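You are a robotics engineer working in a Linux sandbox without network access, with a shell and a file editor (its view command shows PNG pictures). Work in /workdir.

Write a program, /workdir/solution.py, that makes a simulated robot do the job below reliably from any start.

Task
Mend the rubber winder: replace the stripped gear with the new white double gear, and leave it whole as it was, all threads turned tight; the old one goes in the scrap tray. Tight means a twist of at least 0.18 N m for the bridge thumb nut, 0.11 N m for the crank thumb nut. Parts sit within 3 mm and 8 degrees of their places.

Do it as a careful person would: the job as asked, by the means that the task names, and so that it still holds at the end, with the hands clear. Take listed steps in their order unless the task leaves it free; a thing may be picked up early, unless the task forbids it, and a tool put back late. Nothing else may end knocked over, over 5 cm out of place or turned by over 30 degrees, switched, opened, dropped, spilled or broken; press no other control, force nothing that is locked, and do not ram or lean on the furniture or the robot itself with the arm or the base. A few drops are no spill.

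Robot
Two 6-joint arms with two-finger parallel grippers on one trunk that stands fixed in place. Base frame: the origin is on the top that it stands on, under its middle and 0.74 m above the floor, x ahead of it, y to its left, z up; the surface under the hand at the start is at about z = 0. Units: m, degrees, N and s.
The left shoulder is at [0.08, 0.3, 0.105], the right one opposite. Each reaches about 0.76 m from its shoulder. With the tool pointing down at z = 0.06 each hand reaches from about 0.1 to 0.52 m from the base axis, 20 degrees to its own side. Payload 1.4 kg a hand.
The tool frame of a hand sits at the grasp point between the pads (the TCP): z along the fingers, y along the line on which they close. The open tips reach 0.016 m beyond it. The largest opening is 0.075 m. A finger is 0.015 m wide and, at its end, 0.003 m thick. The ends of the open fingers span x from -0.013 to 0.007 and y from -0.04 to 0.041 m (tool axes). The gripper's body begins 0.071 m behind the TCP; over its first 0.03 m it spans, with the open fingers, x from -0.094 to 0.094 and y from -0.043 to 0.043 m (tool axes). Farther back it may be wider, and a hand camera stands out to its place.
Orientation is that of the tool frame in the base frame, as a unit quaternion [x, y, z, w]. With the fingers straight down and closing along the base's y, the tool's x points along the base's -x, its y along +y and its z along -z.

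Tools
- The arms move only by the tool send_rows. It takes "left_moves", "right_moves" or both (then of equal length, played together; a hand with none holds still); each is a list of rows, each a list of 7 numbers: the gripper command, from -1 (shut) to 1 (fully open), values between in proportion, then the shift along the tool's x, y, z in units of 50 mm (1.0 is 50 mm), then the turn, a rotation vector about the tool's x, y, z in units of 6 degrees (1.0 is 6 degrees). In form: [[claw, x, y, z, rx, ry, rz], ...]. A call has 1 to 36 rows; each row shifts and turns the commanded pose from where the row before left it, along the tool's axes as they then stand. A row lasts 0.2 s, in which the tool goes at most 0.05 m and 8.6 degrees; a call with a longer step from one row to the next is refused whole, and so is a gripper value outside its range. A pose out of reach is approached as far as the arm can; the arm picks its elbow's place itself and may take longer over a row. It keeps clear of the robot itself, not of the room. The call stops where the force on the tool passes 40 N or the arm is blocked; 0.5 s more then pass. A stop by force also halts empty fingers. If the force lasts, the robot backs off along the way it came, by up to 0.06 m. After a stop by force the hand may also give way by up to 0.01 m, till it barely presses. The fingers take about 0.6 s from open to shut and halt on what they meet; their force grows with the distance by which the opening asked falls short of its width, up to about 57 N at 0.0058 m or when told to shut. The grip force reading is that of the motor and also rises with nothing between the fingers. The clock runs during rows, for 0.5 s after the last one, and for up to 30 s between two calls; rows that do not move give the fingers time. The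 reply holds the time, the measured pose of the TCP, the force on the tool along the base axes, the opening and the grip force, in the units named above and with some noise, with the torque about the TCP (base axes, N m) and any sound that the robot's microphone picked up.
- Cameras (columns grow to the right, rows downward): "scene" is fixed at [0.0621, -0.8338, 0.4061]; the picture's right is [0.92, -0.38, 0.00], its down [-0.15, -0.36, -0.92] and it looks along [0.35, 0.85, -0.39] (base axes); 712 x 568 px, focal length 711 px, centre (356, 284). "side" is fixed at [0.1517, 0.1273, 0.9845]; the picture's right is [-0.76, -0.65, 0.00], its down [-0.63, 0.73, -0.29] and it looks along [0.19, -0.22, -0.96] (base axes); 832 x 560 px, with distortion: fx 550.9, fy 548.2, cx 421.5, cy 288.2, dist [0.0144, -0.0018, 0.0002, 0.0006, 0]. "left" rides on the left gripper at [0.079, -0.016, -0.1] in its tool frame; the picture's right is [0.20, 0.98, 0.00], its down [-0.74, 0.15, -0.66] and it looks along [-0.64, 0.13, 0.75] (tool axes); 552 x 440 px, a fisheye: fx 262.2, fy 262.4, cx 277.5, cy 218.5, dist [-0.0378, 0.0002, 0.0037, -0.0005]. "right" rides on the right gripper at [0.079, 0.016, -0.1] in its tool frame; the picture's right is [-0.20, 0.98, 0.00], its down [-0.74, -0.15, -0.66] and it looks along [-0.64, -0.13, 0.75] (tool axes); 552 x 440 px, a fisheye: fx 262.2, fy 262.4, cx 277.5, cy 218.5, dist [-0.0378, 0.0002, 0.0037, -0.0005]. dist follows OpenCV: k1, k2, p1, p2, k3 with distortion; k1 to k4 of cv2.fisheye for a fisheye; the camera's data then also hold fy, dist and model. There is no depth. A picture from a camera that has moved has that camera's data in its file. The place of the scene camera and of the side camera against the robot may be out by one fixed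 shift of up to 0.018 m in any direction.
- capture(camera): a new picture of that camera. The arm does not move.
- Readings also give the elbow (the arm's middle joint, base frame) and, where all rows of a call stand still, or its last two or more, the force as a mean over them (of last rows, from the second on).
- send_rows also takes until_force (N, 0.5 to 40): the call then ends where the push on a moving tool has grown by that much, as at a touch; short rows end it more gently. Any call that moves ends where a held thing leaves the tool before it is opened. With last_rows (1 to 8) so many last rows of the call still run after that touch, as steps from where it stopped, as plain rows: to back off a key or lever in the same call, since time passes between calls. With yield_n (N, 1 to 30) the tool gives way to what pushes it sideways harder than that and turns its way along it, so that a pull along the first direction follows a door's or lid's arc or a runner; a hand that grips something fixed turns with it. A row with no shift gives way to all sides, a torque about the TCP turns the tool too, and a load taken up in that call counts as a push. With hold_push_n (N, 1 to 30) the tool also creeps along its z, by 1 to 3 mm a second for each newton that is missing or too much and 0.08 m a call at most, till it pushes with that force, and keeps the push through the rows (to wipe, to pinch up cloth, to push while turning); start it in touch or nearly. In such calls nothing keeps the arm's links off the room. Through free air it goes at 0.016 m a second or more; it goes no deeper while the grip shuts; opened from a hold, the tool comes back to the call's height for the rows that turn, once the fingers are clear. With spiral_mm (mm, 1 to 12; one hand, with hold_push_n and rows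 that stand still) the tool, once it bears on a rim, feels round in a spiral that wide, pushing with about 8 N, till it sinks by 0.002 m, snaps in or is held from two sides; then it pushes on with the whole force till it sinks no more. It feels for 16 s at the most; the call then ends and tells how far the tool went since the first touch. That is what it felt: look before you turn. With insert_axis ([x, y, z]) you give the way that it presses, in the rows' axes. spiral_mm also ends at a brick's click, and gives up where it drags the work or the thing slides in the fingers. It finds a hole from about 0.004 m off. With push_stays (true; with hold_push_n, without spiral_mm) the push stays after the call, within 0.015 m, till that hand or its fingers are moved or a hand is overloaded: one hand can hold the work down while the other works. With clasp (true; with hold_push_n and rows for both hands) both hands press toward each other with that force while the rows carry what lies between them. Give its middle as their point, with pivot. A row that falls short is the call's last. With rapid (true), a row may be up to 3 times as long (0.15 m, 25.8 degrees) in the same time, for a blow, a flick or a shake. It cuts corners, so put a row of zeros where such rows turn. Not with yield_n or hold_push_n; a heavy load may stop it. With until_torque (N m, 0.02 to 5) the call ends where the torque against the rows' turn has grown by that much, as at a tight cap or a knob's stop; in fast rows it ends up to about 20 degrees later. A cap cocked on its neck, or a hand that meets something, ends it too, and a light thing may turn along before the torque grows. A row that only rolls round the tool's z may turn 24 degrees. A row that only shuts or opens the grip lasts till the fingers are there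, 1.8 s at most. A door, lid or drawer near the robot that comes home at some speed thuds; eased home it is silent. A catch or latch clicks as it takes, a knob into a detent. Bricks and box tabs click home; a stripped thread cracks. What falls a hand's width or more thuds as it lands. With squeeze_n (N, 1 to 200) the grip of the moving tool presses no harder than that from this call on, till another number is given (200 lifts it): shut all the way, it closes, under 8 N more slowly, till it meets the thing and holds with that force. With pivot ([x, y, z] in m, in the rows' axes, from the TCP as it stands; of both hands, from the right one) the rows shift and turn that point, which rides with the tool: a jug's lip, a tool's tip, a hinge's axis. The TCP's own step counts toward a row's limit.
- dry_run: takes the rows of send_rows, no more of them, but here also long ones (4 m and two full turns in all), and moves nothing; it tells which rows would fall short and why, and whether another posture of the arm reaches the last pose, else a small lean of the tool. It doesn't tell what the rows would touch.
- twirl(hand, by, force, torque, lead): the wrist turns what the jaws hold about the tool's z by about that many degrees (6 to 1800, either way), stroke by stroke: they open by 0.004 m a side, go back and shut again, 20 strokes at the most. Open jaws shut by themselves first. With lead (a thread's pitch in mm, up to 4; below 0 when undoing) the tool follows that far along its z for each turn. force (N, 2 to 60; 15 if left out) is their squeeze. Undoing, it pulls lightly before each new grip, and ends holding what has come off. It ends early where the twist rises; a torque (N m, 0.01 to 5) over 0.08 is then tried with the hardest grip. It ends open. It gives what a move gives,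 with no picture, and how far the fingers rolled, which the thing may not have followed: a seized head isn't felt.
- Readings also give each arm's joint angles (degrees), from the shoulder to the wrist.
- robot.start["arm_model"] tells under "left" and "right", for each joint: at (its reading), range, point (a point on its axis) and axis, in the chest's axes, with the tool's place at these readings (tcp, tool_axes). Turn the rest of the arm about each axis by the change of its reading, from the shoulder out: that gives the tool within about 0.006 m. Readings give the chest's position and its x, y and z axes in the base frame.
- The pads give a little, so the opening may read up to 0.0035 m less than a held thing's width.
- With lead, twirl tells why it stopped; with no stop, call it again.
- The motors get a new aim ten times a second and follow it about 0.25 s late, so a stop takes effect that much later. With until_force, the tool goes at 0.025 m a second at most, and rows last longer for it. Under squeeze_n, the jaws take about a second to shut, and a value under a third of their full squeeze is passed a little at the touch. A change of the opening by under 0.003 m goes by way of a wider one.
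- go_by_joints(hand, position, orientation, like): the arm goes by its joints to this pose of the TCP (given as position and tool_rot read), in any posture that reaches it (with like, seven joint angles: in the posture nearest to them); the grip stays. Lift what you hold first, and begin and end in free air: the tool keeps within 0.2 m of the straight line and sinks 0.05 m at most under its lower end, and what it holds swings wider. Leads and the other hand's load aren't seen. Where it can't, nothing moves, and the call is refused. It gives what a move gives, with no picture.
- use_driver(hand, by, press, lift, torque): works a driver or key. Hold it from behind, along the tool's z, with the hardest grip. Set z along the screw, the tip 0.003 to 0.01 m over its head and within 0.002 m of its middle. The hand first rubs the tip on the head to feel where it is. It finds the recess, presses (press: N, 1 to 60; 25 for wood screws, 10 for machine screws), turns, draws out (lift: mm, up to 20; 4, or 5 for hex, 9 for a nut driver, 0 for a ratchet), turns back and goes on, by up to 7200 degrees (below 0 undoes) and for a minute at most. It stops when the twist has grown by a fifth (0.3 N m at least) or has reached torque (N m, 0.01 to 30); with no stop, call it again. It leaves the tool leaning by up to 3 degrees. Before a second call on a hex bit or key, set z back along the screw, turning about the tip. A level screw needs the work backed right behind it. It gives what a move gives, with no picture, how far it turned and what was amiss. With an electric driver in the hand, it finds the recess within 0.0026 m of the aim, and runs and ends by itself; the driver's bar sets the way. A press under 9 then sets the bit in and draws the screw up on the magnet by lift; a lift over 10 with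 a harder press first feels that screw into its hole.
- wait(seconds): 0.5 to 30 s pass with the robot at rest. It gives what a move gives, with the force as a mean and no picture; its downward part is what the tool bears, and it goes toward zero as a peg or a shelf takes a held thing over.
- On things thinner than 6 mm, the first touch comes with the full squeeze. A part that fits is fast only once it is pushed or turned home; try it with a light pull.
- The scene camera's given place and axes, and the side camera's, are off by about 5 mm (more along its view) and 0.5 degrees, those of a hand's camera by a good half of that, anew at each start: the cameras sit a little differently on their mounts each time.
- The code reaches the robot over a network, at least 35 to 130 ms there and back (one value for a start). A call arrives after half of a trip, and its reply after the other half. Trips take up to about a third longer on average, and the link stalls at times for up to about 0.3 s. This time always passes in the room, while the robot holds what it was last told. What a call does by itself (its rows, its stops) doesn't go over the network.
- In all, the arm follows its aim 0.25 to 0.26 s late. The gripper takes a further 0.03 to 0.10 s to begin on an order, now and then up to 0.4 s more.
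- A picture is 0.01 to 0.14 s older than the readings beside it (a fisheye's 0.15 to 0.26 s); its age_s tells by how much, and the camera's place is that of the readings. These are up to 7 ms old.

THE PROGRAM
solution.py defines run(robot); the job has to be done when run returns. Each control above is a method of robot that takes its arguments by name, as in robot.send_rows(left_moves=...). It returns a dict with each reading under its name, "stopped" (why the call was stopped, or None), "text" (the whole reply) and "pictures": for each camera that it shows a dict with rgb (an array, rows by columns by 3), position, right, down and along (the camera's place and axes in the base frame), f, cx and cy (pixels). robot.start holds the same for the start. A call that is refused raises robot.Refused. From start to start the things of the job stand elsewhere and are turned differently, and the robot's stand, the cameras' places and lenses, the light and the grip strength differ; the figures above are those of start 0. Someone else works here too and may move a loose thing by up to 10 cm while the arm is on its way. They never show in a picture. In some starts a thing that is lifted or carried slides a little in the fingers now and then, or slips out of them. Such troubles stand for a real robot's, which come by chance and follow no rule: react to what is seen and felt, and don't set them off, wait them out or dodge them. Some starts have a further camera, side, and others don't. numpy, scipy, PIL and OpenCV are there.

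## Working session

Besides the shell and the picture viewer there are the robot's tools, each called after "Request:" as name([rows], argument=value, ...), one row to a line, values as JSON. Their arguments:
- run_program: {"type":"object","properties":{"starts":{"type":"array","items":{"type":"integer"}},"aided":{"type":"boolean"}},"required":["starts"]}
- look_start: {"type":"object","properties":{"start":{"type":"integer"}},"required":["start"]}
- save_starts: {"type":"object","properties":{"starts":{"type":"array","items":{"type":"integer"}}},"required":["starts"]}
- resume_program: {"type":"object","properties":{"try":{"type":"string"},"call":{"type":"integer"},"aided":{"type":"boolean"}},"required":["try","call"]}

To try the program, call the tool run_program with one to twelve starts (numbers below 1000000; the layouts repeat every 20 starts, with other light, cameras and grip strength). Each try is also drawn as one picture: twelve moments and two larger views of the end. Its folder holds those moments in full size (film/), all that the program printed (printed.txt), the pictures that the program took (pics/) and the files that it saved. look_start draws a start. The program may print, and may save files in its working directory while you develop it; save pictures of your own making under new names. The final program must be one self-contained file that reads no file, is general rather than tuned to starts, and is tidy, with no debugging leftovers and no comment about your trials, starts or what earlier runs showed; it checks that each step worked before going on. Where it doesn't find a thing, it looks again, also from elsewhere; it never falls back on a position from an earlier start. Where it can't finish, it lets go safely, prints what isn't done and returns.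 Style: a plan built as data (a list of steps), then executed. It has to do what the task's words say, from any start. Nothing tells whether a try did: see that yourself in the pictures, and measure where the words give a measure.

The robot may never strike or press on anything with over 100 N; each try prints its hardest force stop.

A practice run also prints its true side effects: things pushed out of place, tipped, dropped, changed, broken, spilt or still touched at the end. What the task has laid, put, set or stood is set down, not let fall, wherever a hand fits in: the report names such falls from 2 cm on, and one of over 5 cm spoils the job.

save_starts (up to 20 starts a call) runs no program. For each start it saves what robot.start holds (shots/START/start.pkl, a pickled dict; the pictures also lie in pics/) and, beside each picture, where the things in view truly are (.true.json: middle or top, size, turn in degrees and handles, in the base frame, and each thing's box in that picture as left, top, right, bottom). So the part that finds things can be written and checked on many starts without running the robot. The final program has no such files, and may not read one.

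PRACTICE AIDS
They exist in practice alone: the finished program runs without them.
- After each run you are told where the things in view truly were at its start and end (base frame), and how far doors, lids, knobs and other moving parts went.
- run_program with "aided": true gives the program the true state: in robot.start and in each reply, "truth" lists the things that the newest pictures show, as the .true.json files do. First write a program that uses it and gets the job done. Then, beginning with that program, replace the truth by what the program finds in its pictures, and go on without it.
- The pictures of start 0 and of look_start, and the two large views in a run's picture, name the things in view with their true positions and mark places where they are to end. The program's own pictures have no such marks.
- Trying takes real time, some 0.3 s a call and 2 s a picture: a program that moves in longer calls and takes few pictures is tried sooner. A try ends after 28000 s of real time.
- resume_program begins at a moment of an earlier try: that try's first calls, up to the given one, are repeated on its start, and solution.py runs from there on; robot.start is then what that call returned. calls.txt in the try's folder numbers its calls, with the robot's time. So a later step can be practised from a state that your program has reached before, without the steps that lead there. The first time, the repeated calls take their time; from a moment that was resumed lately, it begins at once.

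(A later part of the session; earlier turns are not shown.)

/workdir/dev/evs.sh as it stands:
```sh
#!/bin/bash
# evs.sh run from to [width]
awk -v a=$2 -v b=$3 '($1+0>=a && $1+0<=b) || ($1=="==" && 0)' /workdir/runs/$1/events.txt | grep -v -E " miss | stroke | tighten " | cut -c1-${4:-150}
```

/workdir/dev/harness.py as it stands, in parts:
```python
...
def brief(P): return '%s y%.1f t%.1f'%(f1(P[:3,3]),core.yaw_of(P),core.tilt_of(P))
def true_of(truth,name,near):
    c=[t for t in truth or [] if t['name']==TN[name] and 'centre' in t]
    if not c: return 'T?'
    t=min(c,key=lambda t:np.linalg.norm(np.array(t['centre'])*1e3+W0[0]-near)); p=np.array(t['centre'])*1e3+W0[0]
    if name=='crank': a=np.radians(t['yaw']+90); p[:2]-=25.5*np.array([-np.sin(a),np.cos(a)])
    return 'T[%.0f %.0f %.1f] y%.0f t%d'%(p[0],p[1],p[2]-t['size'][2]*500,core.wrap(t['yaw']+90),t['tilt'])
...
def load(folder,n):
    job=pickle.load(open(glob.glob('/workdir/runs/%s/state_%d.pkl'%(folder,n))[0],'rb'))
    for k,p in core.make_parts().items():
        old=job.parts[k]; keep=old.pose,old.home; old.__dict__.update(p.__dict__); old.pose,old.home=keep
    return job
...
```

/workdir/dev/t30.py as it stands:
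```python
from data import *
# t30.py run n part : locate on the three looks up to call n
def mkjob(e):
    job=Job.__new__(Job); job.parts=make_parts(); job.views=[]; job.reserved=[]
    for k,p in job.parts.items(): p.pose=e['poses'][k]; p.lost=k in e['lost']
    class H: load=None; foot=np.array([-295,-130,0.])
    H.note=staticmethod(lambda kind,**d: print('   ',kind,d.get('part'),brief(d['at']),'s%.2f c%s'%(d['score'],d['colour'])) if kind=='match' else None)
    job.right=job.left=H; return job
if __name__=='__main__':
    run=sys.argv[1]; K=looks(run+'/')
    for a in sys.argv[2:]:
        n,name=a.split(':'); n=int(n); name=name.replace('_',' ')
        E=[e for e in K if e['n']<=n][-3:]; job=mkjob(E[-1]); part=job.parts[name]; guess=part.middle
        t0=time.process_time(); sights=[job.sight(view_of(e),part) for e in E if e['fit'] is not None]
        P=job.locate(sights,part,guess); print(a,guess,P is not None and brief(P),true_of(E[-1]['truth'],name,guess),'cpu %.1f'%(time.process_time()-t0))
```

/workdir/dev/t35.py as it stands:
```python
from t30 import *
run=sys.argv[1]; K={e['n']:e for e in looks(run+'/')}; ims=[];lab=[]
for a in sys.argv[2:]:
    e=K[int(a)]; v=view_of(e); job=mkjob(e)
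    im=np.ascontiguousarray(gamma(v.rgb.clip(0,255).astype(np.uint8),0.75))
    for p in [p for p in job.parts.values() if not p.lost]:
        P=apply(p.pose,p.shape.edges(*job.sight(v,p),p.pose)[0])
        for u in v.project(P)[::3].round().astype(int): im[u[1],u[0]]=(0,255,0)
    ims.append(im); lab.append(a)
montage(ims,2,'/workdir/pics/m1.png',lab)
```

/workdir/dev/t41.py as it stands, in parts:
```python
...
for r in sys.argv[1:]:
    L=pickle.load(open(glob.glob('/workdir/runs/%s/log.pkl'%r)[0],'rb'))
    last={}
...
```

Request:
run_program(starts=[63,66,69,72,61,64,65,67,68,70,71,73], aided=true)

```text
start 63: the program ran to its end; ended at 1094 s after 431 calls; force stops 0; side effects: none; picture: runs/026_start63/film.png
truly, at the start (base frame, m): pinion middle [0.355, -0.12, 0.068], turned -90.0 degrees; white double gear middle [0.228, -0.278, 0.019], turned 159.0 degrees; drive gear middle [0.355, -0.2, 0.082], turned -90.0 degrees; gear bridge middle [0.355, -0.171, 0.086], turned -90.0 degrees; crank middle [0.355, -0.174, 0.115], turned -90.0 degrees; bridge thumb nut middle [0.355, -0.094, 0.096], turned -90.0 degrees; bridge thumb nut middle [0.355, -0.248, 0.096], turned -90.0 degrees; crank thumb nut middle [0.355, -0.2, 0.123], turned -90.0 degrees; stripped gear middle [0.355, -0.16, 0.063], turned -90.0 degrees; scrap tray top [0.325, 0.16, 0.013], turned -90.0 degrees; winder frame middle [0.355, -0.17, 0.071], turned -90.0 degrees; winder board middle [0.395, -0.17, 0.014], turned -90.0 degrees; scrap tray middle [0.325, 0.16, 0.022], turned -90.0 degrees; winder leaflet middle [0.685, -0.17, 0.133], turned -90.0 degrees; ring weight middle [0.335, -0.71, 0.01], turned -90.0 degrees
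truly, at the end (base frame, m): white double gear middle [0.228, -0.278, 0.019], turned 159.0 degrees; drive gear middle [0.355, -0.2, 0.082], turned -90.0 degrees; gear bridge middle [0.355, -0.171, 0.086], turned -90.0 degrees; crank middle [0.461, -0.384, 0.018], turned -107.0 degrees; bridge thumb nut middle [0.355, -0.094, 0.096], turned -90.0 degrees; bridge thumb nut middle [0.355, -0.248, 0.096], turned -90.0 degrees; crank thumb nut middle [0.433, -0.3, 0.016], turned 18.0 degrees; stripped gear middle [0.355, -0.16, 0.063], turned -90.0 degrees; scrap tray top [0.325, 0.16, 0.013], turned -90.0 degrees; scrap tray middle [0.325, 0.16, 0.022], turned -90.0 degrees; winder board middle [0.395, -0.17, 0.014], turned -90.0 degrees; winder frame middle [0.355, -0.17, 0.071], turned -90.0 degrees; winder leaflet middle [0.685, -0.17, 0.133], turned -90.0 degrees; ring weight middle [0.335, -0.71, 0.01], turned -90.0 degrees; ring weight middle [0.27, -0.71, 0.01], turned -90.0 degrees; ring weight middle [0.335, -0.775, 0.01], turned -90.0 degrees
Trouble: the right arm halted: test drop.
Trouble: the crank has slipped out.
Trouble: the crank cannot be stood up.
Trouble: the crank cannot be stood up.
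TIMEOUT timeout park_on_peg crank 1094.4

start 66: the program ran to its end; ended at 1097 s after 383 calls; force stops 0; side effects: none; picture: runs/026_start66/film.png
truly, at the start (base frame, m): pinion middle [0.355, -0.12, 0.068], turned -90.0 degrees; white double gear middle [0.232, -0.269, 0.019], turned 118.0 degrees; drive gear middle [0.355, -0.2, 0.082], turned -90.0 degrees; gear bridge middle [0.355, -0.171, 0.086], turned -90.0 degrees; crank middle [0.355, -0.174, 0.115], turned -90.0 degrees; bridge thumb nut middle [0.355, -0.094, 0.096], turned -90.0 degrees; bridge thumb nut middle [0.355, -0.248, 0.096], turned -90.0 degrees; crank thumb nut middle [0.355, -0.2, 0.123], turned -90.0 degrees; stripped gear middle [0.355, -0.16, 0.063], turned -90.0 degrees; scrap tray top [0.325, 0.16, 0.013], turned -90.0 degrees; winder frame middle [0.355, -0.17, 0.071], turned -90.0 degrees; winder board middle [0.395, -0.17, 0.014], turned -90.0 degrees; scrap tray middle [0.325, 0.16, 0.022], turned -90.0 degrees; winder leaflet middle [0.685, -0.17, 0.133], turned -90.0 degrees; ring weight middle [0.335, -0.71, 0.01], turned -90.0 degrees; ring weight middle [0.27, -0.71, 0.01], turned -90.0 degrees
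truly, at the end (base frame, m): pinion middle [0.355, -0.12, 0.068], turned -90.0 degrees; white double gear middle [0.232, -0.269, 0.019], turned 118.0 degrees; drive gear middle [0.355, -0.2, 0.082], turned -90.0 degrees; gear bridge middle [0.355, -0.171, 0.086], turned -90.0 degrees; crank middle [0.238, -0.425, 0.018], turned 114.0 degrees; bridge thumb nut middle [0.355, -0.094, 0.096], turned -90.0 degrees; bridge thumb nut middle [0.355, -0.248, 0.096], turned -90.0 degrees; crank thumb nut middle [0.436, -0.301, 0.016], turned 27.0 degrees; stripped gear middle [0.355, -0.16, 0.063], turned -90.0 degrees; scrap tray top [0.325, 0.16, 0.013], turned -90.0 degrees; scrap tray middle [0.325, 0.16, 0.022], turned -90.0 degrees; winder frame middle [0.355, -0.17, 0.071], turned -90.0 degrees; ring weight middle [0.27, -0.71, 0.01], turned -90.0 degrees; bare wing panel middle [0.139, -0.695, 0.014], turned 90.0 degrees; winder board middle [0.395, -0.17, 0.014], turned -90.0 degrees; ring weight middle [0.335, -0.71, 0.01], turned -90.0 degrees
Trouble: the crank has slipped out.
Trouble: the crank is not where it was.
Trouble: the crank is not where it was.
Trouble: the crank has slipped out.
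TIMEOUT timeout park_on_peg crank 1096.9

start 69: the program ran to its end; ended at 1300 s after 537 calls; force stops 0; side effects: none; picture: runs/026_start69/film.png
truly, at the start (base frame, m): pinion middle [0.355, -0.17, 0.068], turned -90.0 degrees; white double gear middle [0.326, -0.377, 0.019], turned 69.0 degrees; drive gear middle [0.355, -0.25, 0.082], turned -90.0 degrees; gear bridge middle [0.355, -0.221, 0.086], turned -90.0 degrees; crank middle [0.355, -0.224, 0.115], turned -90.0 degrees; bridge thumb nut middle [0.355, -0.144, 0.096], turned -90.0 degrees; bridge thumb nut middle [0.355, -0.298, 0.096], turned -90.0 degrees; crank thumb nut middle [0.355, -0.25, 0.123], turned -90.0 degrees; stripped gear middle [0.355, -0.21, 0.063], turned -90.0 degrees; scrap tray top [0.325, 0.11, 0.013], turned -90.0 degrees; winder frame middle [0.355, -0.22, 0.071], turned -90.0 degrees; winder board middle [0.395, -0.22, 0.014], turned -90.0 degrees; scrap tray middle [0.325, 0.11, 0.022], turned -90.0 degrees; winder leaflet middle [0.685, -0.22, 0.133], turned -90.0 degrees
truly, at the end (base frame, m): pinion middle [0.354, -0.17, 0.068], turned -90.0 degrees; white double gear middle [0.354, -0.21, 0.063], turned 163.0 degrees; drive gear middle [0.425, -0.37, 0.038], turned -123.0 degrees; spacer collar middle [0.253, -0.121, 0.014], turned -114.0 degrees; gear bridge middle [0.343, -0.478, 0.026], turned 147.0 degrees; crank middle [0.325, -0.024, 0.035], turned -90.0 degrees; bridge thumb nut middle [0.386, -0.506, 0.016], turned -7.0 degrees; bridge thumb nut middle [0.303, -0.45, 0.016], turned 31.0 degrees; crank thumb nut middle [0.235, -0.421, 0.016], turned -146.0 degrees; stripped gear middle [0.254, -0.05, 0.019], turned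 -109.0 degrees; scrap tray top [0.325, 0.11, 0.013], turned -90.0 degrees; winder frame middle [0.355, -0.22, 0.071], turned -90.0 degrees; winder board middle [0.395, -0.22, 0.014], turned -90.0 degrees; scrap tray middle [0.325, 0.11, 0.022], turned -90.0 degrees; winder leaflet middle [0.685, -0.22, 0.133], turned -90.0 degrees
Trouble: the right arm halted: test drop.
Trouble: the crank nut has slipped out.
Trouble: the right arm halted: stopped in row 4 (right hand): the held thing left the tool; the commanded pose is now the measured one.
Trouble: the right nut has slipped out.
Trouble: the spacer has slipped out.
Trouble: the drive gear has slipped out.
Trouble: the drive gear is not where it was.
Trouble: the old gear has slipped out.
done 1299.9 cpu 188

start 72: the program ran to its end; ended at 1091 s after 420 calls; force stops 0; side effects: none; picture: runs/026_start72/film.png
truly, at the start (base frame, m): pinion middle [0.355, -0.12, 0.068], turned -90.0 degrees; white double gear middle [0.237, -0.364, 0.019], turned 10.0 degrees; drive gear middle [0.355, -0.2, 0.082], turned -90.0 degrees; gear bridge middle [0.355, -0.171, 0.086], turned -90.0 degrees; crank middle [0.355, -0.174, 0.115], turned -90.0 degrees; bridge thumb nut middle [0.355, -0.094, 0.096], turned -90.0 degrees; bridge thumb nut middle [0.355, -0.248, 0.096], turned -90.0 degrees; crank thumb nut middle [0.355, -0.2, 0.123], turned -90.0 degrees; stripped gear middle [0.355, -0.16, 0.063], turned -90.0 degrees; scrap tray top [0.325, 0.16, 0.013], turned -90.0 degrees; winder frame middle [0.355, -0.17, 0.071], turned -90.0 degrees; winder board middle [0.395, -0.17, 0.014], turned -90.0 degrees; scrap tray middle [0.325, 0.16, 0.022], turned -90.0 degrees; winder leaflet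 middle [0.685, -0.17, 0.133], turned -90.0 degrees; ring weight middle [0.335, -0.71, 0.01], turned -90.0 degrees; ring weight middle [0.27, -0.71, 0.01], turned -90.0 degrees
truly, at the end (base frame, m): pinion middle [0.355, -0.12, 0.068], turned -90.0 degrees; white double gear middle [0.237, -0.364, 0.019], turned 10.0 degrees; drive gear middle [0.355, -0.2, 0.082], turned -90.0 degrees; gear bridge middle [0.355, -0.171, 0.086], turned -90.0 degrees; crank middle [0.462, -0.389, 0.018], turned 85.0 degrees; bridge thumb nut middle [0.355, -0.094, 0.096], turned -90.0 degrees; bridge thumb nut middle [0.355, -0.248, 0.096], turned -90.0 degrees; crank thumb nut middle [0.436, -0.3, 0.016], turned 29.0 degrees; stripped gear middle [0.355, -0.16, 0.063], turned -90.0 degrees; scrap tray top [0.325, 0.16, 0.013], turned -90.0 degrees; scrap tray middle [0.325, 0.16, 0.022], turned -90.0 degrees; winder board middle [0.395, -0.17, 0.014], turned -90.0 degrees; winder frame middle [0.355, -0.17, 0.071], turned -90.0 degrees; winder leaflet middle [0.685, -0.17, 0.133], turned -90.0 degrees; ring weight middle [0.335, -0.71, 0.01], turned -90.0 degrees; ring weight middle [0.27, -0.71, 0.01], turned -90.0 degrees
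Trouble: the crank has slipped out.
Trouble: the crank cannot be stood up.
Trouble: the jaws missed the crank.
Trouble: the crank has slipped out.
TIMEOUT timeout park_on_peg crank 1091.3

start 61: the program ran to its end; ended at 955 s after 379 calls; force stops 0; side effects: none; picture: runs/026_start61/film.png
truly, at the start (base frame, m): pinion middle [0.355, -0.02, 0.068], turned -90.0 degrees; white double gear middle [0.328, -0.324, 0.019], turned -54.0 degrees; drive gear middle [0.355, -0.1, 0.082], turned -90.0 degrees; gear bridge middle [0.355, -0.071, 0.086], turned -90.0 degrees; crank middle [0.355, -0.074, 0.115], turned -90.0 degrees; bridge thumb nut middle [0.355, 0.006, 0.096], turned -90.0 degrees; bridge thumb nut middle [0.355, -0.148, 0.096], turned -90.0 degrees; crank thumb nut middle [0.355, -0.1, 0.123], turned -90.0 degrees; stripped gear middle [0.355, -0.06, 0.063], turned -90.0 degrees; scrap tray top [0.325, 0.26, 0.013], turned -90.0 degrees; scrap tray middle [0.325, 0.26, 0.022], turned -90.0 degrees; winder frame middle [0.355, -0.07, 0.071], turned -90.0 degrees; winder board middle [0.395, -0.07, 0.014], turned -90.0 degrees; ring weight middle [0.335, -0.61, 0.01], turned -90.0 degrees; ring weight middle [0.27, -0.61, 0.01], turned -90.0 degrees; winder leaflet middle [0.685, -0.07, 0.133], turned -90.0 degrees
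truly, at the end (base frame, m): pinion middle [0.355, -0.02, 0.068], turned -89.0 degrees; white double gear middle [0.359, -0.063, 0.097], turned 29.0 degrees; drive gear middle [0.274, -0.21, 0.038], turned -90.0 degrees; spacer collar middle [0.236, -0.14, 0.014], turned -118.0 degrees; gear bridge middle [0.312, -0.396, 0.026], turned 160.0 degrees; crank middle [0.325, 0.124, 0.035], turned -90.0 degrees; bridge thumb nut middle [0.36, -0.415, 0.016], turned -23.0 degrees; bridge thumb nut middle [0.266, -0.38, 0.016], turned 40.0 degrees; crank thumb nut middle [0.394, -0.24, 0.016], turned 36.0 degrees; stripped gear middle [0.256, 0.01, 0.019], turned -106.0 degrees; scrap tray top [0.325, 0.26, 0.013], turned -90.0 degrees; scrap tray middle [0.325, 0.26, 0.022], turned -90.0 degrees; ring weight middle [0.27, -0.61, 0.01], turned -90.0 degrees; ring weight middle [0.335, -0.61, 0.01], turned -90.0 degrees; bare wing panel middle [0.139, -0.595, 0.014], turned 90.0 degrees; ring weight middle [0.27, -0.675, 0.01], turned -90.0 degrees
Trouble: the new gear has slipped out.
Trouble: the new gear is not where it was.
Trouble: the new gear is not where it was.
Trouble: the new gear is not where it was.
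Trouble: the new gear is not where it was.
Trouble: the new gear is not where it was.
GAVE UP gave up put_on new gear 949.8

start 64: the program ran to its end; ended at 2294 s after 856 calls; force stops 0; side effects: none; picture: runs/026_start64/film.png
truly, at the start (base frame, m): pinion middle [0.305, -0.12, 0.068], turned -90.0 degrees; white double gear middle [0.197, -0.257, 0.019], turned 137.0 degrees; drive gear middle [0.305, -0.2, 0.082], turned -90.0 degrees; gear bridge middle [0.305, -0.171, 0.086], turned -90.0 degrees; crank middle [0.305, -0.174, 0.115], turned -90.0 degrees; bridge thumb nut middle [0.305, -0.094, 0.096], turned -90.0 degrees; bridge thumb nut middle [0.305, -0.248, 0.096], turned -90.0 degrees; crank thumb nut middle [0.305, -0.2, 0.123], turned -90.0 degrees; stripped gear middle [0.305, -0.16, 0.063], turned -90.0 degrees; scrap tray top [0.275, 0.16, 0.013], turned -90.0 degrees; winder board middle [0.345, -0.17, 0.014], turned -90.0 degrees; winder frame middle [0.305, -0.17, 0.071], turned -90.0 degrees; scrap tray middle [0.275, 0.16, 0.022], turned -90.0 degrees; winder leaflet middle [0.635, -0.17, 0.133], turned -90.0 degrees; ring weight middle [0.285, -0.71, 0.01], turned -90.0 degrees
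truly, at the end (base frame, m): pinion middle [0.304, -0.12, 0.068], turned -90.0 degrees; white double gear middle [0.305, -0.16, 0.063], turned -90.0 degrees; drive gear middle [0.305, -0.2, 0.082], turned -89.0 degrees; gear bridge middle [0.304, -0.172, 0.087], turned -90.0 degrees; crank middle [0.275, 0.024, 0.035], turned -90.0 degrees; bridge thumb nut middle [0.557, -0.58, 0.007], turned 116.0 degrees; bridge thumb nut middle [0.305, -0.248, 0.096], turned -49.0 degrees; crank thumb nut middle [0.392, -0.242, 0.016], turned 38.0 degrees; stripped gear middle [0.206, -0.051, 0.019], turned -102.0 degrees; scrap tray top [0.275, 0.16, 0.013], turned -90.0 degrees; scrap tray middle [0.275, 0.16, 0.022], turned -90.0 degrees; winder frame middle [0.304, -0.17, 0.071], turned -90.0 degrees; winder board middle [0.345, -0.17, 0.014], turned -90.0 degrees
Trouble: the drive gear has slipped out.
Trouble: the drive gear does not go onto its pin.
Trouble: the spacer has slipped out.
Trouble: the right nut has slipped out.
Trouble: the left nut has slipped out.
Trouble: the left nut is not where it was.
Trouble: the left nut is not where it was.
TIMEOUT timeout put_on left nut 2294.4

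start 65: the program ran to its end; ended at 1949 s after 672 calls; force stops 0; side effects: none; picture: runs/026_start65/film.png
truly, at the start (base frame, m): pinion middle [0.355, -0.12, 0.068], turned -90.0 degrees; white double gear middle [0.249, -0.399, 0.019], turned -125.0 degrees; drive gear middle [0.355, -0.2, 0.082], turned -90.0 degrees; spacer collar middle [0.355, -0.16, 0.078], turned -90.0 degrees; gear bridge middle [0.355, -0.171, 0.086], turned -90.0 degrees; crank middle [0.355, -0.174, 0.115], turned -90.0 degrees; bridge thumb nut middle [0.355, -0.094, 0.096], turned -90.0 degrees; bridge thumb nut middle [0.355, -0.248, 0.096], turned -90.0 degrees; crank thumb nut middle [0.355, -0.2, 0.123], turned -90.0 degrees; stripped gear middle [0.355, -0.16, 0.063], turned -90.0 degrees; scrap tray top [0.325, 0.16, 0.013], turned -90.0 degrees; winder frame middle [0.355, -0.17, 0.071], turned -90.0 degrees; winder board middle [0.395, -0.17, 0.014], turned -90.0 degrees; scrap tray middle [0.325, 0.16, 0.022], turned -90.0 degrees; winder leaflet middle [0.685, -0.17, 0.133], turned -90.0 degrees; ring weight middle [0.335, -0.71, 0.01], turned -90.0 degrees
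truly, at the end (base frame, m): pinion middle [0.354, -0.12, 0.068], turned -90.0 degrees; white double gear middle [0.355, -0.16, 0.063], turned -18.0 degrees; drive gear middle [0.354, -0.2, 0.082], turned -90.0 degrees; spacer collar middle [0.342, -0.187, 0.076], turned -116.0 degrees; gear bridge middle [0.245, -0.122, 0.026], turned -91.0 degrees; crank middle [0.326, 0.024, 0.035], turned -90.0 degrees; bridge thumb nut middle [0.245, -0.072, 0.016], turned 80.0 degrees; bridge thumb nut middle [0.244, -0.171, 0.016], turned -166.0 degrees; crank thumb nut middle [0.435, -0.301, 0.016], turned 26.0 degrees; stripped gear middle [0.255, 0.031, 0.019], turned -102.0 degrees; scrap tray top [0.325, 0.16, 0.013], turned -90.0 degrees; scrap tray middle [0.325, 0.16, 0.022], turned -90.0 degrees; winder frame middle [0.355, -0.17, 0.071], turned -90.0 degrees; winder board middle [0.395, -0.17, 0.014], turned -90.0 degrees
Trouble: the new gear has slipped out.
Trouble: the drive gear has slipped out.
Trouble: the spacer is not where it was.
Trouble: the spacer has slipped out.
Trouble: the spacer is not to be found.
TIMEOUT timeout put_on spacer 1948.5

start 67: the program ran to its end; ended at 971 s after 391 calls; force stops 0; side effects: none; picture: runs/026_start67/film.png
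truly, at the start (base frame, m): pinion middle [0.355, -0.12, 0.068], turned -90.0 degrees; white double gear middle [0.287, -0.331, 0.019], turned 16.0 degrees; drive gear middle [0.355, -0.2, 0.082], turned -90.0 degrees; gear bridge middle [0.355, -0.171, 0.086], turned -90.0 degrees; crank middle [0.355, -0.174, 0.115], turned -90.0 degrees; bridge thumb nut middle [0.355, -0.094, 0.096], turned -90.0 degrees; bridge thumb nut middle [0.355, -0.248, 0.096], turned -90.0 degrees; crank thumb nut middle [0.355, -0.2, 0.123], turned -90.0 degrees; stripped gear middle [0.355, -0.16, 0.063], turned -90.0 degrees; scrap tray top [0.325, 0.16, 0.013], turned -90.0 degrees; winder frame middle [0.355, -0.17, 0.071], turned -90.0 degrees; winder board middle [0.395, -0.17, 0.014], turned -90.0 degrees; scrap tray middle [0.325, 0.16, 0.022], turned -90.0 degrees; winder leaflet middle [0.685, -0.17, 0.133], turned -90.0 degrees; ring weight middle [0.335, -0.71, 0.01], turned -90.0 degrees
truly, at the end (base frame, m): pinion middle [0.354, -0.12, 0.068], turned -90.0 degrees; white double gear middle [0.255, -0.592, 0.024], turned 116.0 degrees; drive gear middle [0.387, -0.351, 0.038], turned -119.0 degrees; spacer collar middle [0.236, -0.161, 0.014], turned -117.0 degrees; gear bridge middle [0.313, -0.429, 0.026], turned 151.0 degrees; crank middle [0.325, 0.025, 0.035], turned -91.0 degrees; bridge thumb nut middle [0.36, -0.454, 0.016], turned -13.0 degrees; bridge thumb nut middle [0.27, -0.404, 0.016], turned 49.0 degrees; crank thumb nut middle [0.435, -0.301, 0.016], turned 26.0 degrees; stripped gear middle [0.256, -0.051, 0.019], turned -107.0 degrees; scrap tray top [0.325, 0.16, 0.013], turned -90.0 degrees; scrap tray middle [0.325, 0.16, 0.022], turned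 -90.0 degrees; winder frame middle [0.355, -0.17, 0.071], turned -90.0 degrees; winder board middle [0.395, -0.17, 0.014], turned -90.0 degrees; ring weight middle [0.335, -0.71, 0.01], turned -90.0 degrees; ring weight middle [0.27, -0.71, 0.01], turned -90.0 degrees
Trouble: the new gear has slipped out.
Trouble: the new gear is not where it was.
Trouble: the new gear is not where it was.
Trouble: the new gear is not where it was.
Trouble: the new gear is not where it was.
Trouble: the new gear is not where it was.
GAVE UP gave up put_on new gear 963.0

start 68: the program ran to its end; ended at 1846 s after 670 calls; force stops 0; side effects: none; picture: runs/026_start68/film.png
truly, at the start (base frame, m): pinion middle [0.355, -0.12, 0.068], turned -90.0 degrees; white double gear middle [0.23, -0.365, 0.019], turned -125.0 degrees; drive gear middle [0.355, -0.2, 0.082], turned -90.0 degrees; gear bridge middle [0.355, -0.171, 0.086], turned -90.0 degrees; crank middle [0.355, -0.174, 0.115], turned -90.0 degrees; bridge thumb nut middle [0.355, -0.094, 0.096], turned -90.0 degrees; bridge thumb nut middle [0.355, -0.248, 0.096], turned -90.0 degrees; crank thumb nut middle [0.355, -0.2, 0.123], turned -90.0 degrees; stripped gear middle [0.355, -0.16, 0.063], turned -90.0 degrees; scrap tray top [0.325, 0.16, 0.013], turned -90.0 degrees; winder frame middle [0.355, -0.17, 0.071], turned -90.0 degrees; winder board middle [0.395, -0.17, 0.014], turned -90.0 degrees; scrap tray middle [0.325, 0.16, 0.022], turned -90.0 degrees; winder leaflet middle [0.688, -0.176, 0.133], turned -90.0 degrees; ring weight middle [0.335, -0.71, 0.01], turned -90.0 degrees; ring weight middle [0.27, -0.71, 0.01], turned -90.0 degrees
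truly, at the end (base frame, m): pinion middle [0.355, -0.12, 0.068], turned -90.0 degrees; white double gear middle [0.355, -0.16, 0.063], turned 19.0 degrees; drive gear middle [0.355, -0.2, 0.082], turned -149.0 degrees; spacer collar middle [0.355, -0.16, 0.078], turned -82.0 degrees; gear bridge middle [0.361, -0.428, 0.026], turned 158.0 degrees; crank middle [0.326, 0.026, 0.035], turned -90.0 degrees; bridge thumb nut middle [0.408, -0.448, 0.016], turned 1.0 degrees; bridge thumb nut middle [0.318, -0.411, 0.016], turned 105.0 degrees; crank thumb nut middle [0.434, -0.312, 0.016], turned 26.0 degrees; stripped gear middle [0.255, -0.052, 0.019], turned -107.0 degrees; scrap tray top [0.325, 0.16, 0.013], turned -90.0 degrees; winder frame middle [0.355, -0.17, 0.071], turned -90.0 degrees; scrap tray middle [0.325, 0.16, 0.022], turned -90.0 degrees; winder board middle [0.395, -0.17, 0.014], turned -90.0 degrees; winder leaflet middle [0.688, -0.176, 0.133], turned -90.0 degrees
Trouble: the new gear has slipped out.
Trouble: the drive gear has slipped out.
Trouble: the spacer has slipped out.
Trouble: the spacer is not to be found.
TIMEOUT timeout put_on spacer 1845.5

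start 70: the program ran to its end; ended at 2493 s after 989 calls; force stops 0; side effects: none; picture: runs/026_start70/film.png
truly, at the start (base frame, m): pinion middle [0.305, -0.12, 0.068], turned -90.0 degrees; white double gear middle [0.318, -0.362, 0.019], turned 99.0 degrees; drive gear middle [0.305, -0.2, 0.082], turned -90.0 degrees; gear bridge middle [0.305, -0.171, 0.086], turned -90.0 degrees; crank middle [0.305, -0.174, 0.115], turned -90.0 degrees; bridge thumb nut middle [0.305, -0.094, 0.096], turned -90.0 degrees; bridge thumb nut middle [0.305, -0.248, 0.096], turned -90.0 degrees; crank thumb nut middle [0.305, -0.2, 0.123], turned -90.0 degrees; stripped gear middle [0.305, -0.16, 0.063], turned -90.0 degrees; scrap tray top [0.275, 0.16, 0.013], turned -90.0 degrees; winder board middle [0.345, -0.17, 0.014], turned -90.0 degrees; winder frame middle [0.305, -0.17, 0.071], turned -90.0 degrees; scrap tray middle [0.275, 0.16, 0.022], turned -90.0 degrees; winder leaflet middle [0.635, -0.17, 0.133], turned -90.0 degrees; ring weight middle [0.285, -0.71, 0.01], turned -90.0 degrees
truly, at the end (base frame, m): pinion middle [0.305, -0.12, 0.068], turned -90.0 degrees; white double gear middle [0.305, -0.159, 0.063], turned -90.0 degrees; drive gear middle [0.305, -0.2, 0.082], turned 91.0 degrees; gear bridge middle [0.305, -0.171, 0.086], turned -90.0 degrees; crank middle [0.304, -0.174, 0.115], turned -89.0 degrees; bridge thumb nut middle [0.305, -0.094, 0.096], turned 72.0 degrees; bridge thumb nut middle [0.305, -0.248, 0.096], turned 96.0 degrees; crank thumb nut middle [0.305, -0.2, 0.123], turned -43.0 degrees; stripped gear middle [0.274, 0.158, 0.023], turned -51.0 degrees; scrap tray top [0.275, 0.16, 0.013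], turned -90.0 degrees; winder frame middle [0.305, -0.17, 0.071], turned -90.0 degrees; winder board middle [0.345, -0.17, 0.014], turned -90.0 degrees; scrap tray middle [0.275, 0.16, 0.022], turned -90.0 degrees; ring weight middle [0.285, -0.71, 0.01], turned -90.0 degrees; ring weight middle [0.22, -0.71, 0.01], turned -90.0 degrees; winder leaflet middle [0.635, -0.17, 0.133], turned -90.0 degrees
Trouble: the new gear has slipped out.
Trouble: the drive gear has slipped out.
Trouble: the drive gear is not where it was.
Trouble: the drive gear is not where it was.
Trouble: the drive gear is not where it was.
Trouble: the drive gear is not where it was.
Trouble: the right nut has slipped out.
Trouble: the left nut has slipped out.
Trouble: the crank nut has slipped out.
Trouble: the old gear has slipped out.
done 2492.6 cpu 444

start 71: the program ran to its end; ended at 2159 s after 761 calls; force stops 0; side effects: none; picture: runs/026_start71/film.png
truly, at the start (base frame, m): pinion middle [0.355, -0.17, 0.068], turned -90.0 degrees; white double gear middle [0.324, -0.479, 0.019], turned -117.0 degrees; drive gear middle [0.355, -0.25, 0.082], turned -90.0 degrees; gear bridge middle [0.355, -0.221, 0.086], turned -90.0 degrees; crank middle [0.355, -0.224, 0.115], turned -90.0 degrees; bridge thumb nut middle [0.355, -0.144, 0.096], turned -90.0 degrees; bridge thumb nut middle [0.355, -0.298, 0.096], turned -90.0 degrees; crank thumb nut middle [0.355, -0.25, 0.123], turned -90.0 degrees; stripped gear middle [0.355, -0.21, 0.063], turned -90.0 degrees; scrap tray top [0.325, 0.11, 0.013], turned -90.0 degrees; winder frame middle [0.355, -0.22, 0.071], turned -90.0 degrees; winder board middle [0.395, -0.22, 0.014], turned -90.0 degrees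; scrap tray middle [0.325, 0.11, 0.022], turned -90.0 degrees; winder leaflet middle [0.685, -0.22, 0.133], turned -90.0 degrees
truly, at the end (base frame, m): pinion middle [0.354, -0.17, 0.068], turned -90.0 degrees; white double gear middle [0.354, -0.21, 0.063], turned 90.0 degrees; drive gear middle [0.355, -0.25, 0.082], turned -90.0 degrees; spacer collar middle [0.354, -0.21, 0.078], turned -22.0 degrees; gear bridge middle [0.288, -0.555, 0.026], turned 129.0 degrees; crank middle [0.324, -0.025, 0.035], turned -90.0 degrees; bridge thumb nut middle [0.325, -0.597, 0.016], turned -24.0 degrees; bridge thumb nut middle [0.262, -0.52, 0.016], turned 18.0 degrees; crank thumb nut middle [0.424, -0.371, 0.016], turned 25.0 degrees; stripped gear middle [0.256, -0.071, 0.019], turned -109.0 degrees; scrap tray top [0.325, 0.11, 0.013], turned -90.0 degrees; ring weight middle [0.27, -0.76, 0.01], turned -90.0 degrees; ring weight middle [0.335, -0.76, 0.01], turned -90.0 degrees; scrap tray middle [0.325, 0.11, 0.022], turned -90.0 degrees; bare wing panel middle [0.139, -0.745, 0.014], turned 90.0 degrees; ring weight middle [0.27, -0.825, 0.01], turned -90.0 degrees
Trouble: the new gear has slipped out.
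Trouble: the drive gear is not where it was.
Trouble: the drive gear is not where it was.
Trouble: the spacer has slipped out.
Trouble: the bridge has slipped out.
Trouble: the left nut is not to be found.
TIMEOUT timeout put_on bridge 2159.4

start 73: the program ran to its end; ended at 1329 s after 561 calls; force stops 0; side effects: none; picture: runs/026_start73/film.png
truly, at the start (base frame, m): pinion middle [0.355, -0.12, 0.068], turned -90.0 degrees; white double gear middle [0.226, -0.324, 0.019], turned 76.0 degrees; drive gear middle [0.355, -0.2, 0.082], turned -90.0 degrees; gear bridge middle [0.355, -0.171, 0.086], turned -90.0 degrees; crank middle [0.355, -0.174, 0.115], turned -90.0 degrees; bridge thumb nut middle [0.355, -0.094, 0.096], turned -90.0 degrees; bridge thumb nut middle [0.355, -0.248, 0.096], turned -90.0 degrees; crank thumb nut middle [0.355, -0.2, 0.123], turned -90.0 degrees; stripped gear middle [0.355, -0.16, 0.063], turned -90.0 degrees; scrap tray top [0.325, 0.16, 0.013], turned -90.0 degrees; winder frame middle [0.355, -0.17, 0.071], turned -90.0 degrees; winder board middle [0.395, -0.17, 0.014], turned -90.0 degrees; scrap tray middle [0.325, 0.16, 0.022], turned -90.0 degrees; winder leaflet middle [0.687, -0.143, 0.133], turned -89.0 degrees; ring weight middle [0.335, -0.71, 0.01], turned -90.0 degrees; ring weight middle [0.27, -0.71, 0.01], turned -90.0 degrees
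truly, at the end (base frame, m): pinion middle [0.355, -0.12, 0.068], turned -91.0 degrees; white double gear middle [0.355, -0.16, 0.063], turned -126.0 degrees; drive gear middle [0.355, -0.2, 0.082], turned -90.0 degrees; spacer collar middle [0.355, -0.16, 0.078], turned -87.0 degrees; gear bridge middle [0.352, -0.395, 0.021], turned 160.0 degrees; crank middle [0.325, 0.025, 0.035], turned -91.0 degrees; bridge thumb nut middle [0.4, -0.44, 0.016], turned 6.0 degrees; bridge thumb nut middle [0.31, -0.395, 0.019], turned 60.0 degrees; crank thumb nut middle [0.436, -0.289, 0.016], turned 22.0 degrees; stripped gear middle [0.256, -0.051, 0.019], turned -110.0 degrees; scrap tray top [0.325, 0.16, 0.013], turned -90.0 degrees; scrap tray middle [0.325, 0.16, 0.022], turned -90.0 degrees; winder frame middle [0.355, -0.17, 0.071], turned -90.0 degrees; winder board middle [0.395, -0.17, 0.014], turned -90.0 degrees; ring weight middle [0.27, -0.71, 0.01], turned -90.0 degrees; ring weight middle [0.335, -0.71, 0.01], turned -90.0 degrees
Trouble: the new gear has slipped out.
Trouble: the drive gear is not where it was.
Trouble: the drive gear has slipped out.
Trouble: the bridge has slipped out.
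Trouble: the bridge cannot be gripped where it lies.
Trouble: the bridge cannot be gripped where it lies.
Trouble: the bridge cannot be gripped where it lies.
Trouble: the bridge cannot be gripped where it lies.
Trouble: the bridge cannot be gripped where it lies.
GAVE UP gave up put_on bridge 1322.2
```

```bash
cd /workdir; n=$(grep "TEST DROP crank " runs/026_start63/events.txt | tail -1| cut -d' ' -f1); n=$(grep "TEST DROP" runs/026_start63/events.txt | tail -1| cut -d' ' -f1); dev/evs.sh 026_start63 $n $((n+125)) 140 | grep -v -E "new gear|crank nut|probe"
```

```text
82 TEST DROP crank
83 TROUBLE the right arm halted: test drop
85 grasp crank [-30.5 170.7 44.2] y0.4 t0.8 s0.21/0.21 slid [0.0 -0.0 0.0 0.0 0.0 -0.0] op18.0 T[-31 168 27.5] y-7 t1
86 SAYS stopped in row 1 (right hand): the held thing left the tool; the commanded pose is now the measured one | []
87 TROUBLE the crank has slipped out
93 INSPECT crank [-68. 210.  21.] of [((0.31), (234.0), (152.0), (21.0)), ((0.24), (-68.0), (210.0), (21.0)), ((0.14), (-12.0), (0.0), (21.0
99 match crank [-76.2 173.9 18.2] y28.8 t86.7 s0.64 c1.0 T[-54 184 -7.5] y28 t90
101 match crank [-76.3 173.0 18.2] y28.7 t86.7 s0.67 c1.0 T[-54 184 -7.5] y28 t90
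104 match crank [-75.3 172.7 18.1] y29.4 t86.4 s0.61 cNone T[-53 185 -7.5] y29 t90
106 grasp crank [-75.4 172.7 37.8] y29.5 t86.4 s0.63/0.63 slid [0.0 0.1 -0.0 0.2 -0.0 0.1] op19.4 T[-53 185 12.5] y29 t90
106 STAND UP lean 46 rel 99 left 53
108 big correction [2.1 2.5 3.6 1.1 -1.1 0.8]
108 grasp crank [17.9 -220.3 44.1] y-20.7 t47.9 s0.60/0.72 slid [-0.3 0.0 0.6 0.2 1.5 0.9] op18.8 T[36 -227 33.5] y-20 t52
109 seat crank [1.3 1.2 -0.2 1.6 1.2 1.6] F [-2.9, 0.6, 2.4]
116 INSPECT crank [  42. -200.   21.] of [((0.3), (234.0), (-136.0), (21.0)), ((0.22), (42.0), (-200.0), (21.0)), ((0.05), (70.0), (-84.0), 
122 match crank [16.2 -219.5 18.3] y-16.0 t88.1 s0.66 c1.0 T[41 -227 -7.5] y-17 t90
124 match crank [15.8 -219.9 18.3] y-15.8 t88.1 s0.77 c1.0 T[41 -227 -7.5] y-17 t90
127 match crank [16.8 -219.4 18.4] y-15.9 t87.6 s0.65 cNone T[42 -227 -7.5] y-17 t90
129 grasp crank [16.5 -219.3 37.2] y-15.8 t88.0 s0.65/0.65 slid [0.0 -0.0 -0.0 0.0 -0.1 0.1] op19.0 T[41 -227 11.5] y-17 t91
129 STAND UP lean 46 rel 99 left 53
131 grasp crank [24.0 -220.6 40.6] y-22.0 t49.2 s0.70/0.70 slid [0.0 -0.0 -0.0 -0.0 -0.0 0.1] op19.4 T[42 -227 28.5] y-22 t52
132 seat crank [-1.7 1.2 -0.6 0.3 0.4 -0.1] F [-3.3, 0.8, 3.7]
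139 INSPECT crank [  50. -202.   21.] of [((0.3), (234.0), (-138.0), (21.0)), ((0.22), (50.0), (-202.0), (21.0)), ((0.05), (84.0), (-86.0), 
145 match crank [23.0 -219.6 18.2] y-19.1 t88.8 s0.68 c1.0 T[46 -229 -7.5] y-20 t90
147 match crank [22.7 -220.0 18.2] y-18.7 t88.8 s0.70 c1.0 T[46 -229 -7.5] y-20 t90
150 match crank [23.8 -219.4 18.4] y-18.2 t88.1 s0.60 cNone T[48 -228 -6.5] y-19 t90
152 grasp crank [23.5 -219.2 38.7] y-18.3 t88.2 s0.18/0.18 slid [0.0 0.0 0.0 0.0 0.0 -0.0] op19.4 T[47 -227 2.5] y-14 t103
152 STAND UP lean 46 rel 99 left 53
154 grasp crank [34.8 -222.0 42.9] y-21.0 t48.7 s0.22/0.22 slid [-0.0 -0.0 0.0 0.0 0.0 -0.1] op19.7 T[57 -229 20.5] y-24 t64
156 seat crank [4.0 -2.7 0.6 -0.0 -0.6 -0.5] F [-4.7, 0.4, 5.0]
163 INSPECT crank [  64. -206.   21.] of [((0.31), (234.0), (-134.0), (21.0)), ((0.21), (64.0), (-206.0), (21.0)), ((0.04), (100.0), (-80.0)
169 match crank [39.0 -227.5 18.8] y-14.5 t89.2 s0.69 c1.0 T[63 -235 -7.5] y-16 t90
171 match crank [38.6 -227.9 18.8] y-14.0 t89.2 s0.69 c1.0 T[63 -235 -7.5] y-16 t90
174 match crank [39.6 -227.0 19.0] y-14.6 t88.6 s0.64 cNone T[65 -235 -6.5] y-16 t91
176 grasp crank [39.1 -226.7 37.8] y-14.5 t88.8 s0.68/0.68 slid [0.1 -0.0 -0.0 0.0 -0.2 0.1] op19.3 T[63 -234 11.5] y-16 t91
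176 STAND UP lean 46 rel 99 left 53
178 grasp crank [43.4 -230.6 41.0] y-22.0 t49.3 s0.69/0.69 slid [0.0 -0.0 -0.0 -0.0 -0.0 0.1] op19.3 T[62 -237 28.5] y-22 t52
180 seat crank [0.3 0.3 0.1 0.2 -0.3 0.2] F [-3.6, 0.3, 3.4]
187 INSPECT crank [  72. -212.   21.] of [((0.31), (234.0), (-140.0), (21.0)), ((0.22), (72.0), (-212.0), (21.0)), ((0.04), (118.0), (-84.0)
193 match crank [45.7 -230.6 18.2] y-19.3 t88.6 s0.66 c1.0 T[69 -240 -7.5] y-20 t90
195 match crank [45.4 -231.1 18.2] y-19.0 t88.6 s0.74 c1.0 T[69 -240 -7.5] y-20 t90
198 match crank [46.4 -230.5 18.3] y-19.1 t88.0 s0.51 cNone T[70 -240 -6.5] y-20 t91
200 grasp crank [46.1 -230.4 37.1] y-19.0 t88.2 s0.61/0.61 slid [0.1 -0.0 -0.0 0.1 -0.2 0.1] op18.9 T[69 -239 12.5] y-20 t91
200 STAND UP lean 46 rel 100 left 54
202 grasp crank [53.7 -233.3 42.5] y-21.3 t49.5 s0.63/0.63 slid [0.0 0.0 -0.0 0.0 -0.1 0.3] op18.9 T[72 -240 30.5] y-21 t53
203 seat crank [-1.8 -1.9 -0.4 0.6 0.1 -0.1] F [-2.4, 0.6, 2.3]
206 TROUBLE the crank cannot be stood up
```

```bash
cd /workdir; for r in 61 67; do n=$(grep "TEST DROP" runs/026_start$r/events.txt | tail -1| cut -d' ' -f1); dev/evs.sh 026_start$r $n $((n+50)) 130 | grep -E "new gear"; echo; done; for r in 70 71 73 69; do dev/evs.sh 026_start$r 0 2000 130 | grep -B4 -E "drive gear is not where" | grep "drive gear" | head -9; echo; done
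```

```text
306 TEST DROP new gear
307 TROUBLE the new gear has slipped out
313 INSPECT new gear [ 0.   10.02 71.2 ] of [(1.0, (0.0), (10.0), (71.0)), ((0.27), (234.0), (156.0), (19.0)), ((0.26), (234.0), (
319 match new gear [3.5 7.5 95.7] y-8.6 t149.1 s0.67 c0.99 T[4 7 87.0] y119 t31
321 match new gear [4.0 7.6 95.7] y-8.1 t149.1 s0.38 c0.06 T[4 7 87.0] y119 t31
321 TROUBLE the new gear is not where it was
327 INSPECT new gear [ 0.   10.02 71.2 ] of [(1.0, (0.0), (10.0), (71.0)), ((0.27), (234.0), (162.0), (19.0)), ((0.26), (234.0), (
333 match new gear [3.5 7.6 95.6] y118.7 t149.2 s0.67 c0.98 T[4 7 87.0] y119 t31
335 match new gear [4.0 7.0 95.6] y119.7 t149.2 s0.36 c0.03 T[4 7 87.0] y119 t31
335 TROUBLE the new gear is not where it was
341 INSPECT new gear [ 0.   10.02 71.2 ] of [(1.0, (0.0), (10.0), (71.0)), ((0.27), (234.0), (162.0), (19.0)), ((0.26), (234.0), (
347 match new gear [3.5 7.5 95.6] y55.2 t149.1 s0.68 c1.0 T[4 7 87.0] y119 t31
349 match new gear [4.1 7.2 95.6] y55.8 t149.1 s0.36 c0.02 T[4 7 87.0] y119 t31
349 TROUBLE the new gear is not where it was
355 INSPECT new gear [ 0.   10.02 71.2 ] of [(1.0, (0.0), (10.0), (71.0)), ((0.28), (234.0), (162.0), (19.0)), ((0.26), (234.0), (

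295 TEST DROP new gear
296 TROUBLE the new gear has slipped out
302 INSPECT new gear [-66.  -48.   19.2] of [((0.3), (-66.0), (-48.0), (19.0)), ((0.25), (234.0), (-148.0), (19.0)), ((0.25), (234
308 match new gear [-64.5 -47.3 33.1] y-129.1 t146.5 s0.78 c1.0 T[-59 -47 15.0] y-129 t146
310 match new gear [-65.1 -47.3 33.1] y-129.3 t146.5 s0.84 c0.94 T[-59 -47 15.0] y-129 t146
313 match new gear [-65.0 -48.3 33.1] y-129.5 t146.2 s0.81 cNone T[-60 -48 15.0] y-130 t146
315 grasp new gear [-67.5 -49.4 52.6] y-129.7 t146.0 s0.78/0.78 slid [0.0 0.0 -0.0 -0.1 -0.1 -0.0] op62.2 T[-62 -49 35.0] y-130 t1
317 grasp new gear [-93.8 -391.7 63.3] y-162.7 t130.9 s0.72/0.72 slid [-0.0 -0.0 0.0 0.0 0.0 -0.0] op62.2 T[-93 -399 47.0] y-163 t
318 seat new gear [1.5 1.1 -1.0 0.9 -0.7 -0.1] F [-2.0, 2.8, 4.7]
325 INSPECT new gear [ -98.  -440.    19.2] of [((0.07), (-98.0), (-440.0), (19.0))]
331 match new gear [-99.8 -429.7 30.0] y-58.2 t126.5 s0.63 c0.84 T[-100 -422 14.0] y-154 t126
333 match new gear [-100.1 -431.1 30.0] y-57.9 t126.5 s0.48 c0.04 T[-100 -422 14.0] y-154 t126
333 TROUBLE the new gear is not where it was
339 INSPECT new gear [-100.  -438.    19.2] of [((0.08), (-100.0), (-438.0), (19.0))]
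345 match new gear [-99.8 -429.7 30.0] y81.8 t126.5 s0.64 c0.83 T[-100 -422 14.0] y-154 t126

383 seat drive gear [-1.2 0.2 -3.0 -6.3 -0.8 0.0] F [-1.9, 0.3, 2.8]
391 INSPECT drive gear [  94. -274.   21.] of [((0.3), (94.0), (-274.0), (21.0)), ((0.11), (234.0), (-146.0), (21.0)), ((0.09), (-
397 match drive gear [96.4 -256.9 45.3] y-116.8 t123.2 s0.59 c1.0 T[85 -279 0.0] y63 t124
399 match drive gear [94.5 -254.8 45.3] y-115.6 t123.2 s0.26 c1.0 T[80 -275 1.0] y56 t122
399 TROUBLE the drive gear is not where it was
405 INSPECT drive gear [  94. -270.   21.] of [((0.3), (94.0), (-270.0), (21.0)), ((0.13), (234.0), (-160.0), (21.0)), ((0.09), (-
411 match drive gear [97.1 -255.6 45.5] y-123.5 t122.6 s0.60 c1.0 T[85 -278 1.0] y57 t123
413 match drive gear [100.7 -258.9 45.5] y-124.1 t122.6 s0.22 c1.0 T[87 -278 0.0] y57 t123
413 TROUBLE the drive gear is not where it was

331 match drive gear [-66.7 -148.9 9.0] y-36.2 t0.0 s0.20 c1.0 T[-59 -153 9.0] y-36 t23
331 TROUBLE the drive gear is not where it was
354 grasp drive gear [-35.7 -253.4 36.1] y-115.9 t5.3 s0.14/0.14 slid [-0.0 0.0 0.0 -0.0 -0.0 0.0] op15.5 T[-48 -245 30.0] y-56 t2
357 seat drive gear [-0.9 -1.0 2.9 1.4 1.9 -0.5] F [-3.5, 2.2, 12.5]
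360 match drive gear [-40.9 -250.2 9.0] y-118.6 t0.0 s0.59 c1.0 T[-41 -250 9.0] y-59 t0
362 match drive gear [-42.2 -253.9 9.0] y-118.2 t0.0 s0.22 c1.0 T[-45 -258 9.0] y-62 t18
362 TROUBLE the drive gear is not where it was

370 match drive gear [33.7 -171.8 9.0] y-27.0 t0.0 s0.14 c0.25 T[109 -177 9.0] y-28 t0
370 TROUBLE the drive gear is not where it was

428 match drive gear [61.4 -149.2 9.0] y26.1 t0.0 s0.56 c1.0 T[61 -149 9.0] y-35 t2
434 match drive gear [61.3 -145.6 9.0] y28.3 t0.0 s0.23 c0.94 T[63 -140 9.0] y-35 t23
434 TROUBLE the drive gear is not where it was
```

```bash
cd /workdir/dev; cat > t55.py <<'EOF'
from harness import *
# t55.py run part a b : true pose of a part whenever it changes
L=pickle.load(open('/workdir/runs/%s/log.pkl'%sys.argv[1],'rb')); name=sys.argv[2].replace('_',' '); a,b=int(sys.argv[3]),int(sys.argv[4])
fr=[q for x in L if x['kind']=='look' and x.get('truth') for q in x['truth'] if q['name']=='winder frame'][:1]
W0[0]=-np.array([round(fr[0]['centre'][0]*200)/200,round(fr[0]['centre'][1]*200)/200,0])*1e3; last=None
for e in L:
    if e['kind']=='look' and a<=e['n']<=b:
        t=true_of(e['truth'],name,e['poses'][name][:3,3])
        if t!=last and t!='T?': print(e['n'],e['step'],t,'tool',brief(e['pose']),'op%.0f'%e['opening'])
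        last=t
EOF
python t55.py 026_start71 drive_gear 270 365; python t35.py 026_start61 319 321; cp ../pics/m1.png ../pics/m2.png; python t35.py 026_start67 331 333; python -c "
import cv2,numpy as np
cv2.imwrite('/workdir/pics/m1.png',np.vstack([cv2.imread('/workdir/pics/m2.png'),cv2.imread('/workdir/pics/m1.png')]))"
```

```text
272 park old gear T[-70 -150 9.0] y-39 t0 tool [-1.9 8.9 77.5] y71.9 t172.5 op21
294 put_on new gear T[-58 -149 9.0] y-36 t23 tool [-13.8 -125.5 155.0] y-59.4 t179.8 op75
309 put_on new gear T[-58 -150 9.0] y-36 t23 tool [-7.9 -144.1 37.4] y-92.7 t166.5 op21
311 put_on new gear T[-59 -153 9.0] y-36 t23 tool [-7.5 -143.3 54.7] y-92.8 t166.2 op21
350 put_on drive gear T[-71 -149 9.0] y-40 t2 tool [-63.5 -150.5 44.1] y-17.2 t175.2 op16
352 put_on drive gear T[-71 -149 27.0] y-40 t2 tool [-62.7 -151.5 62.4] y-17.3 t175.2 op16
354 put_on drive gear T[-48 -245 30.0] y-56 t29 tool [-41.4 -248.2 67.9] y-35.8 t154.6 op16
360 put_on drive gear T[-41 -250 9.0] y-59 t0 tool [-44.6 -247.2 65.5] y-36.1 t162.9 op29
362 put_on drive gear T[-45 -258 9.0] y-62 t18 tool [-33.3 -265.8 78.4] y-98.8 t157.9 op31
```

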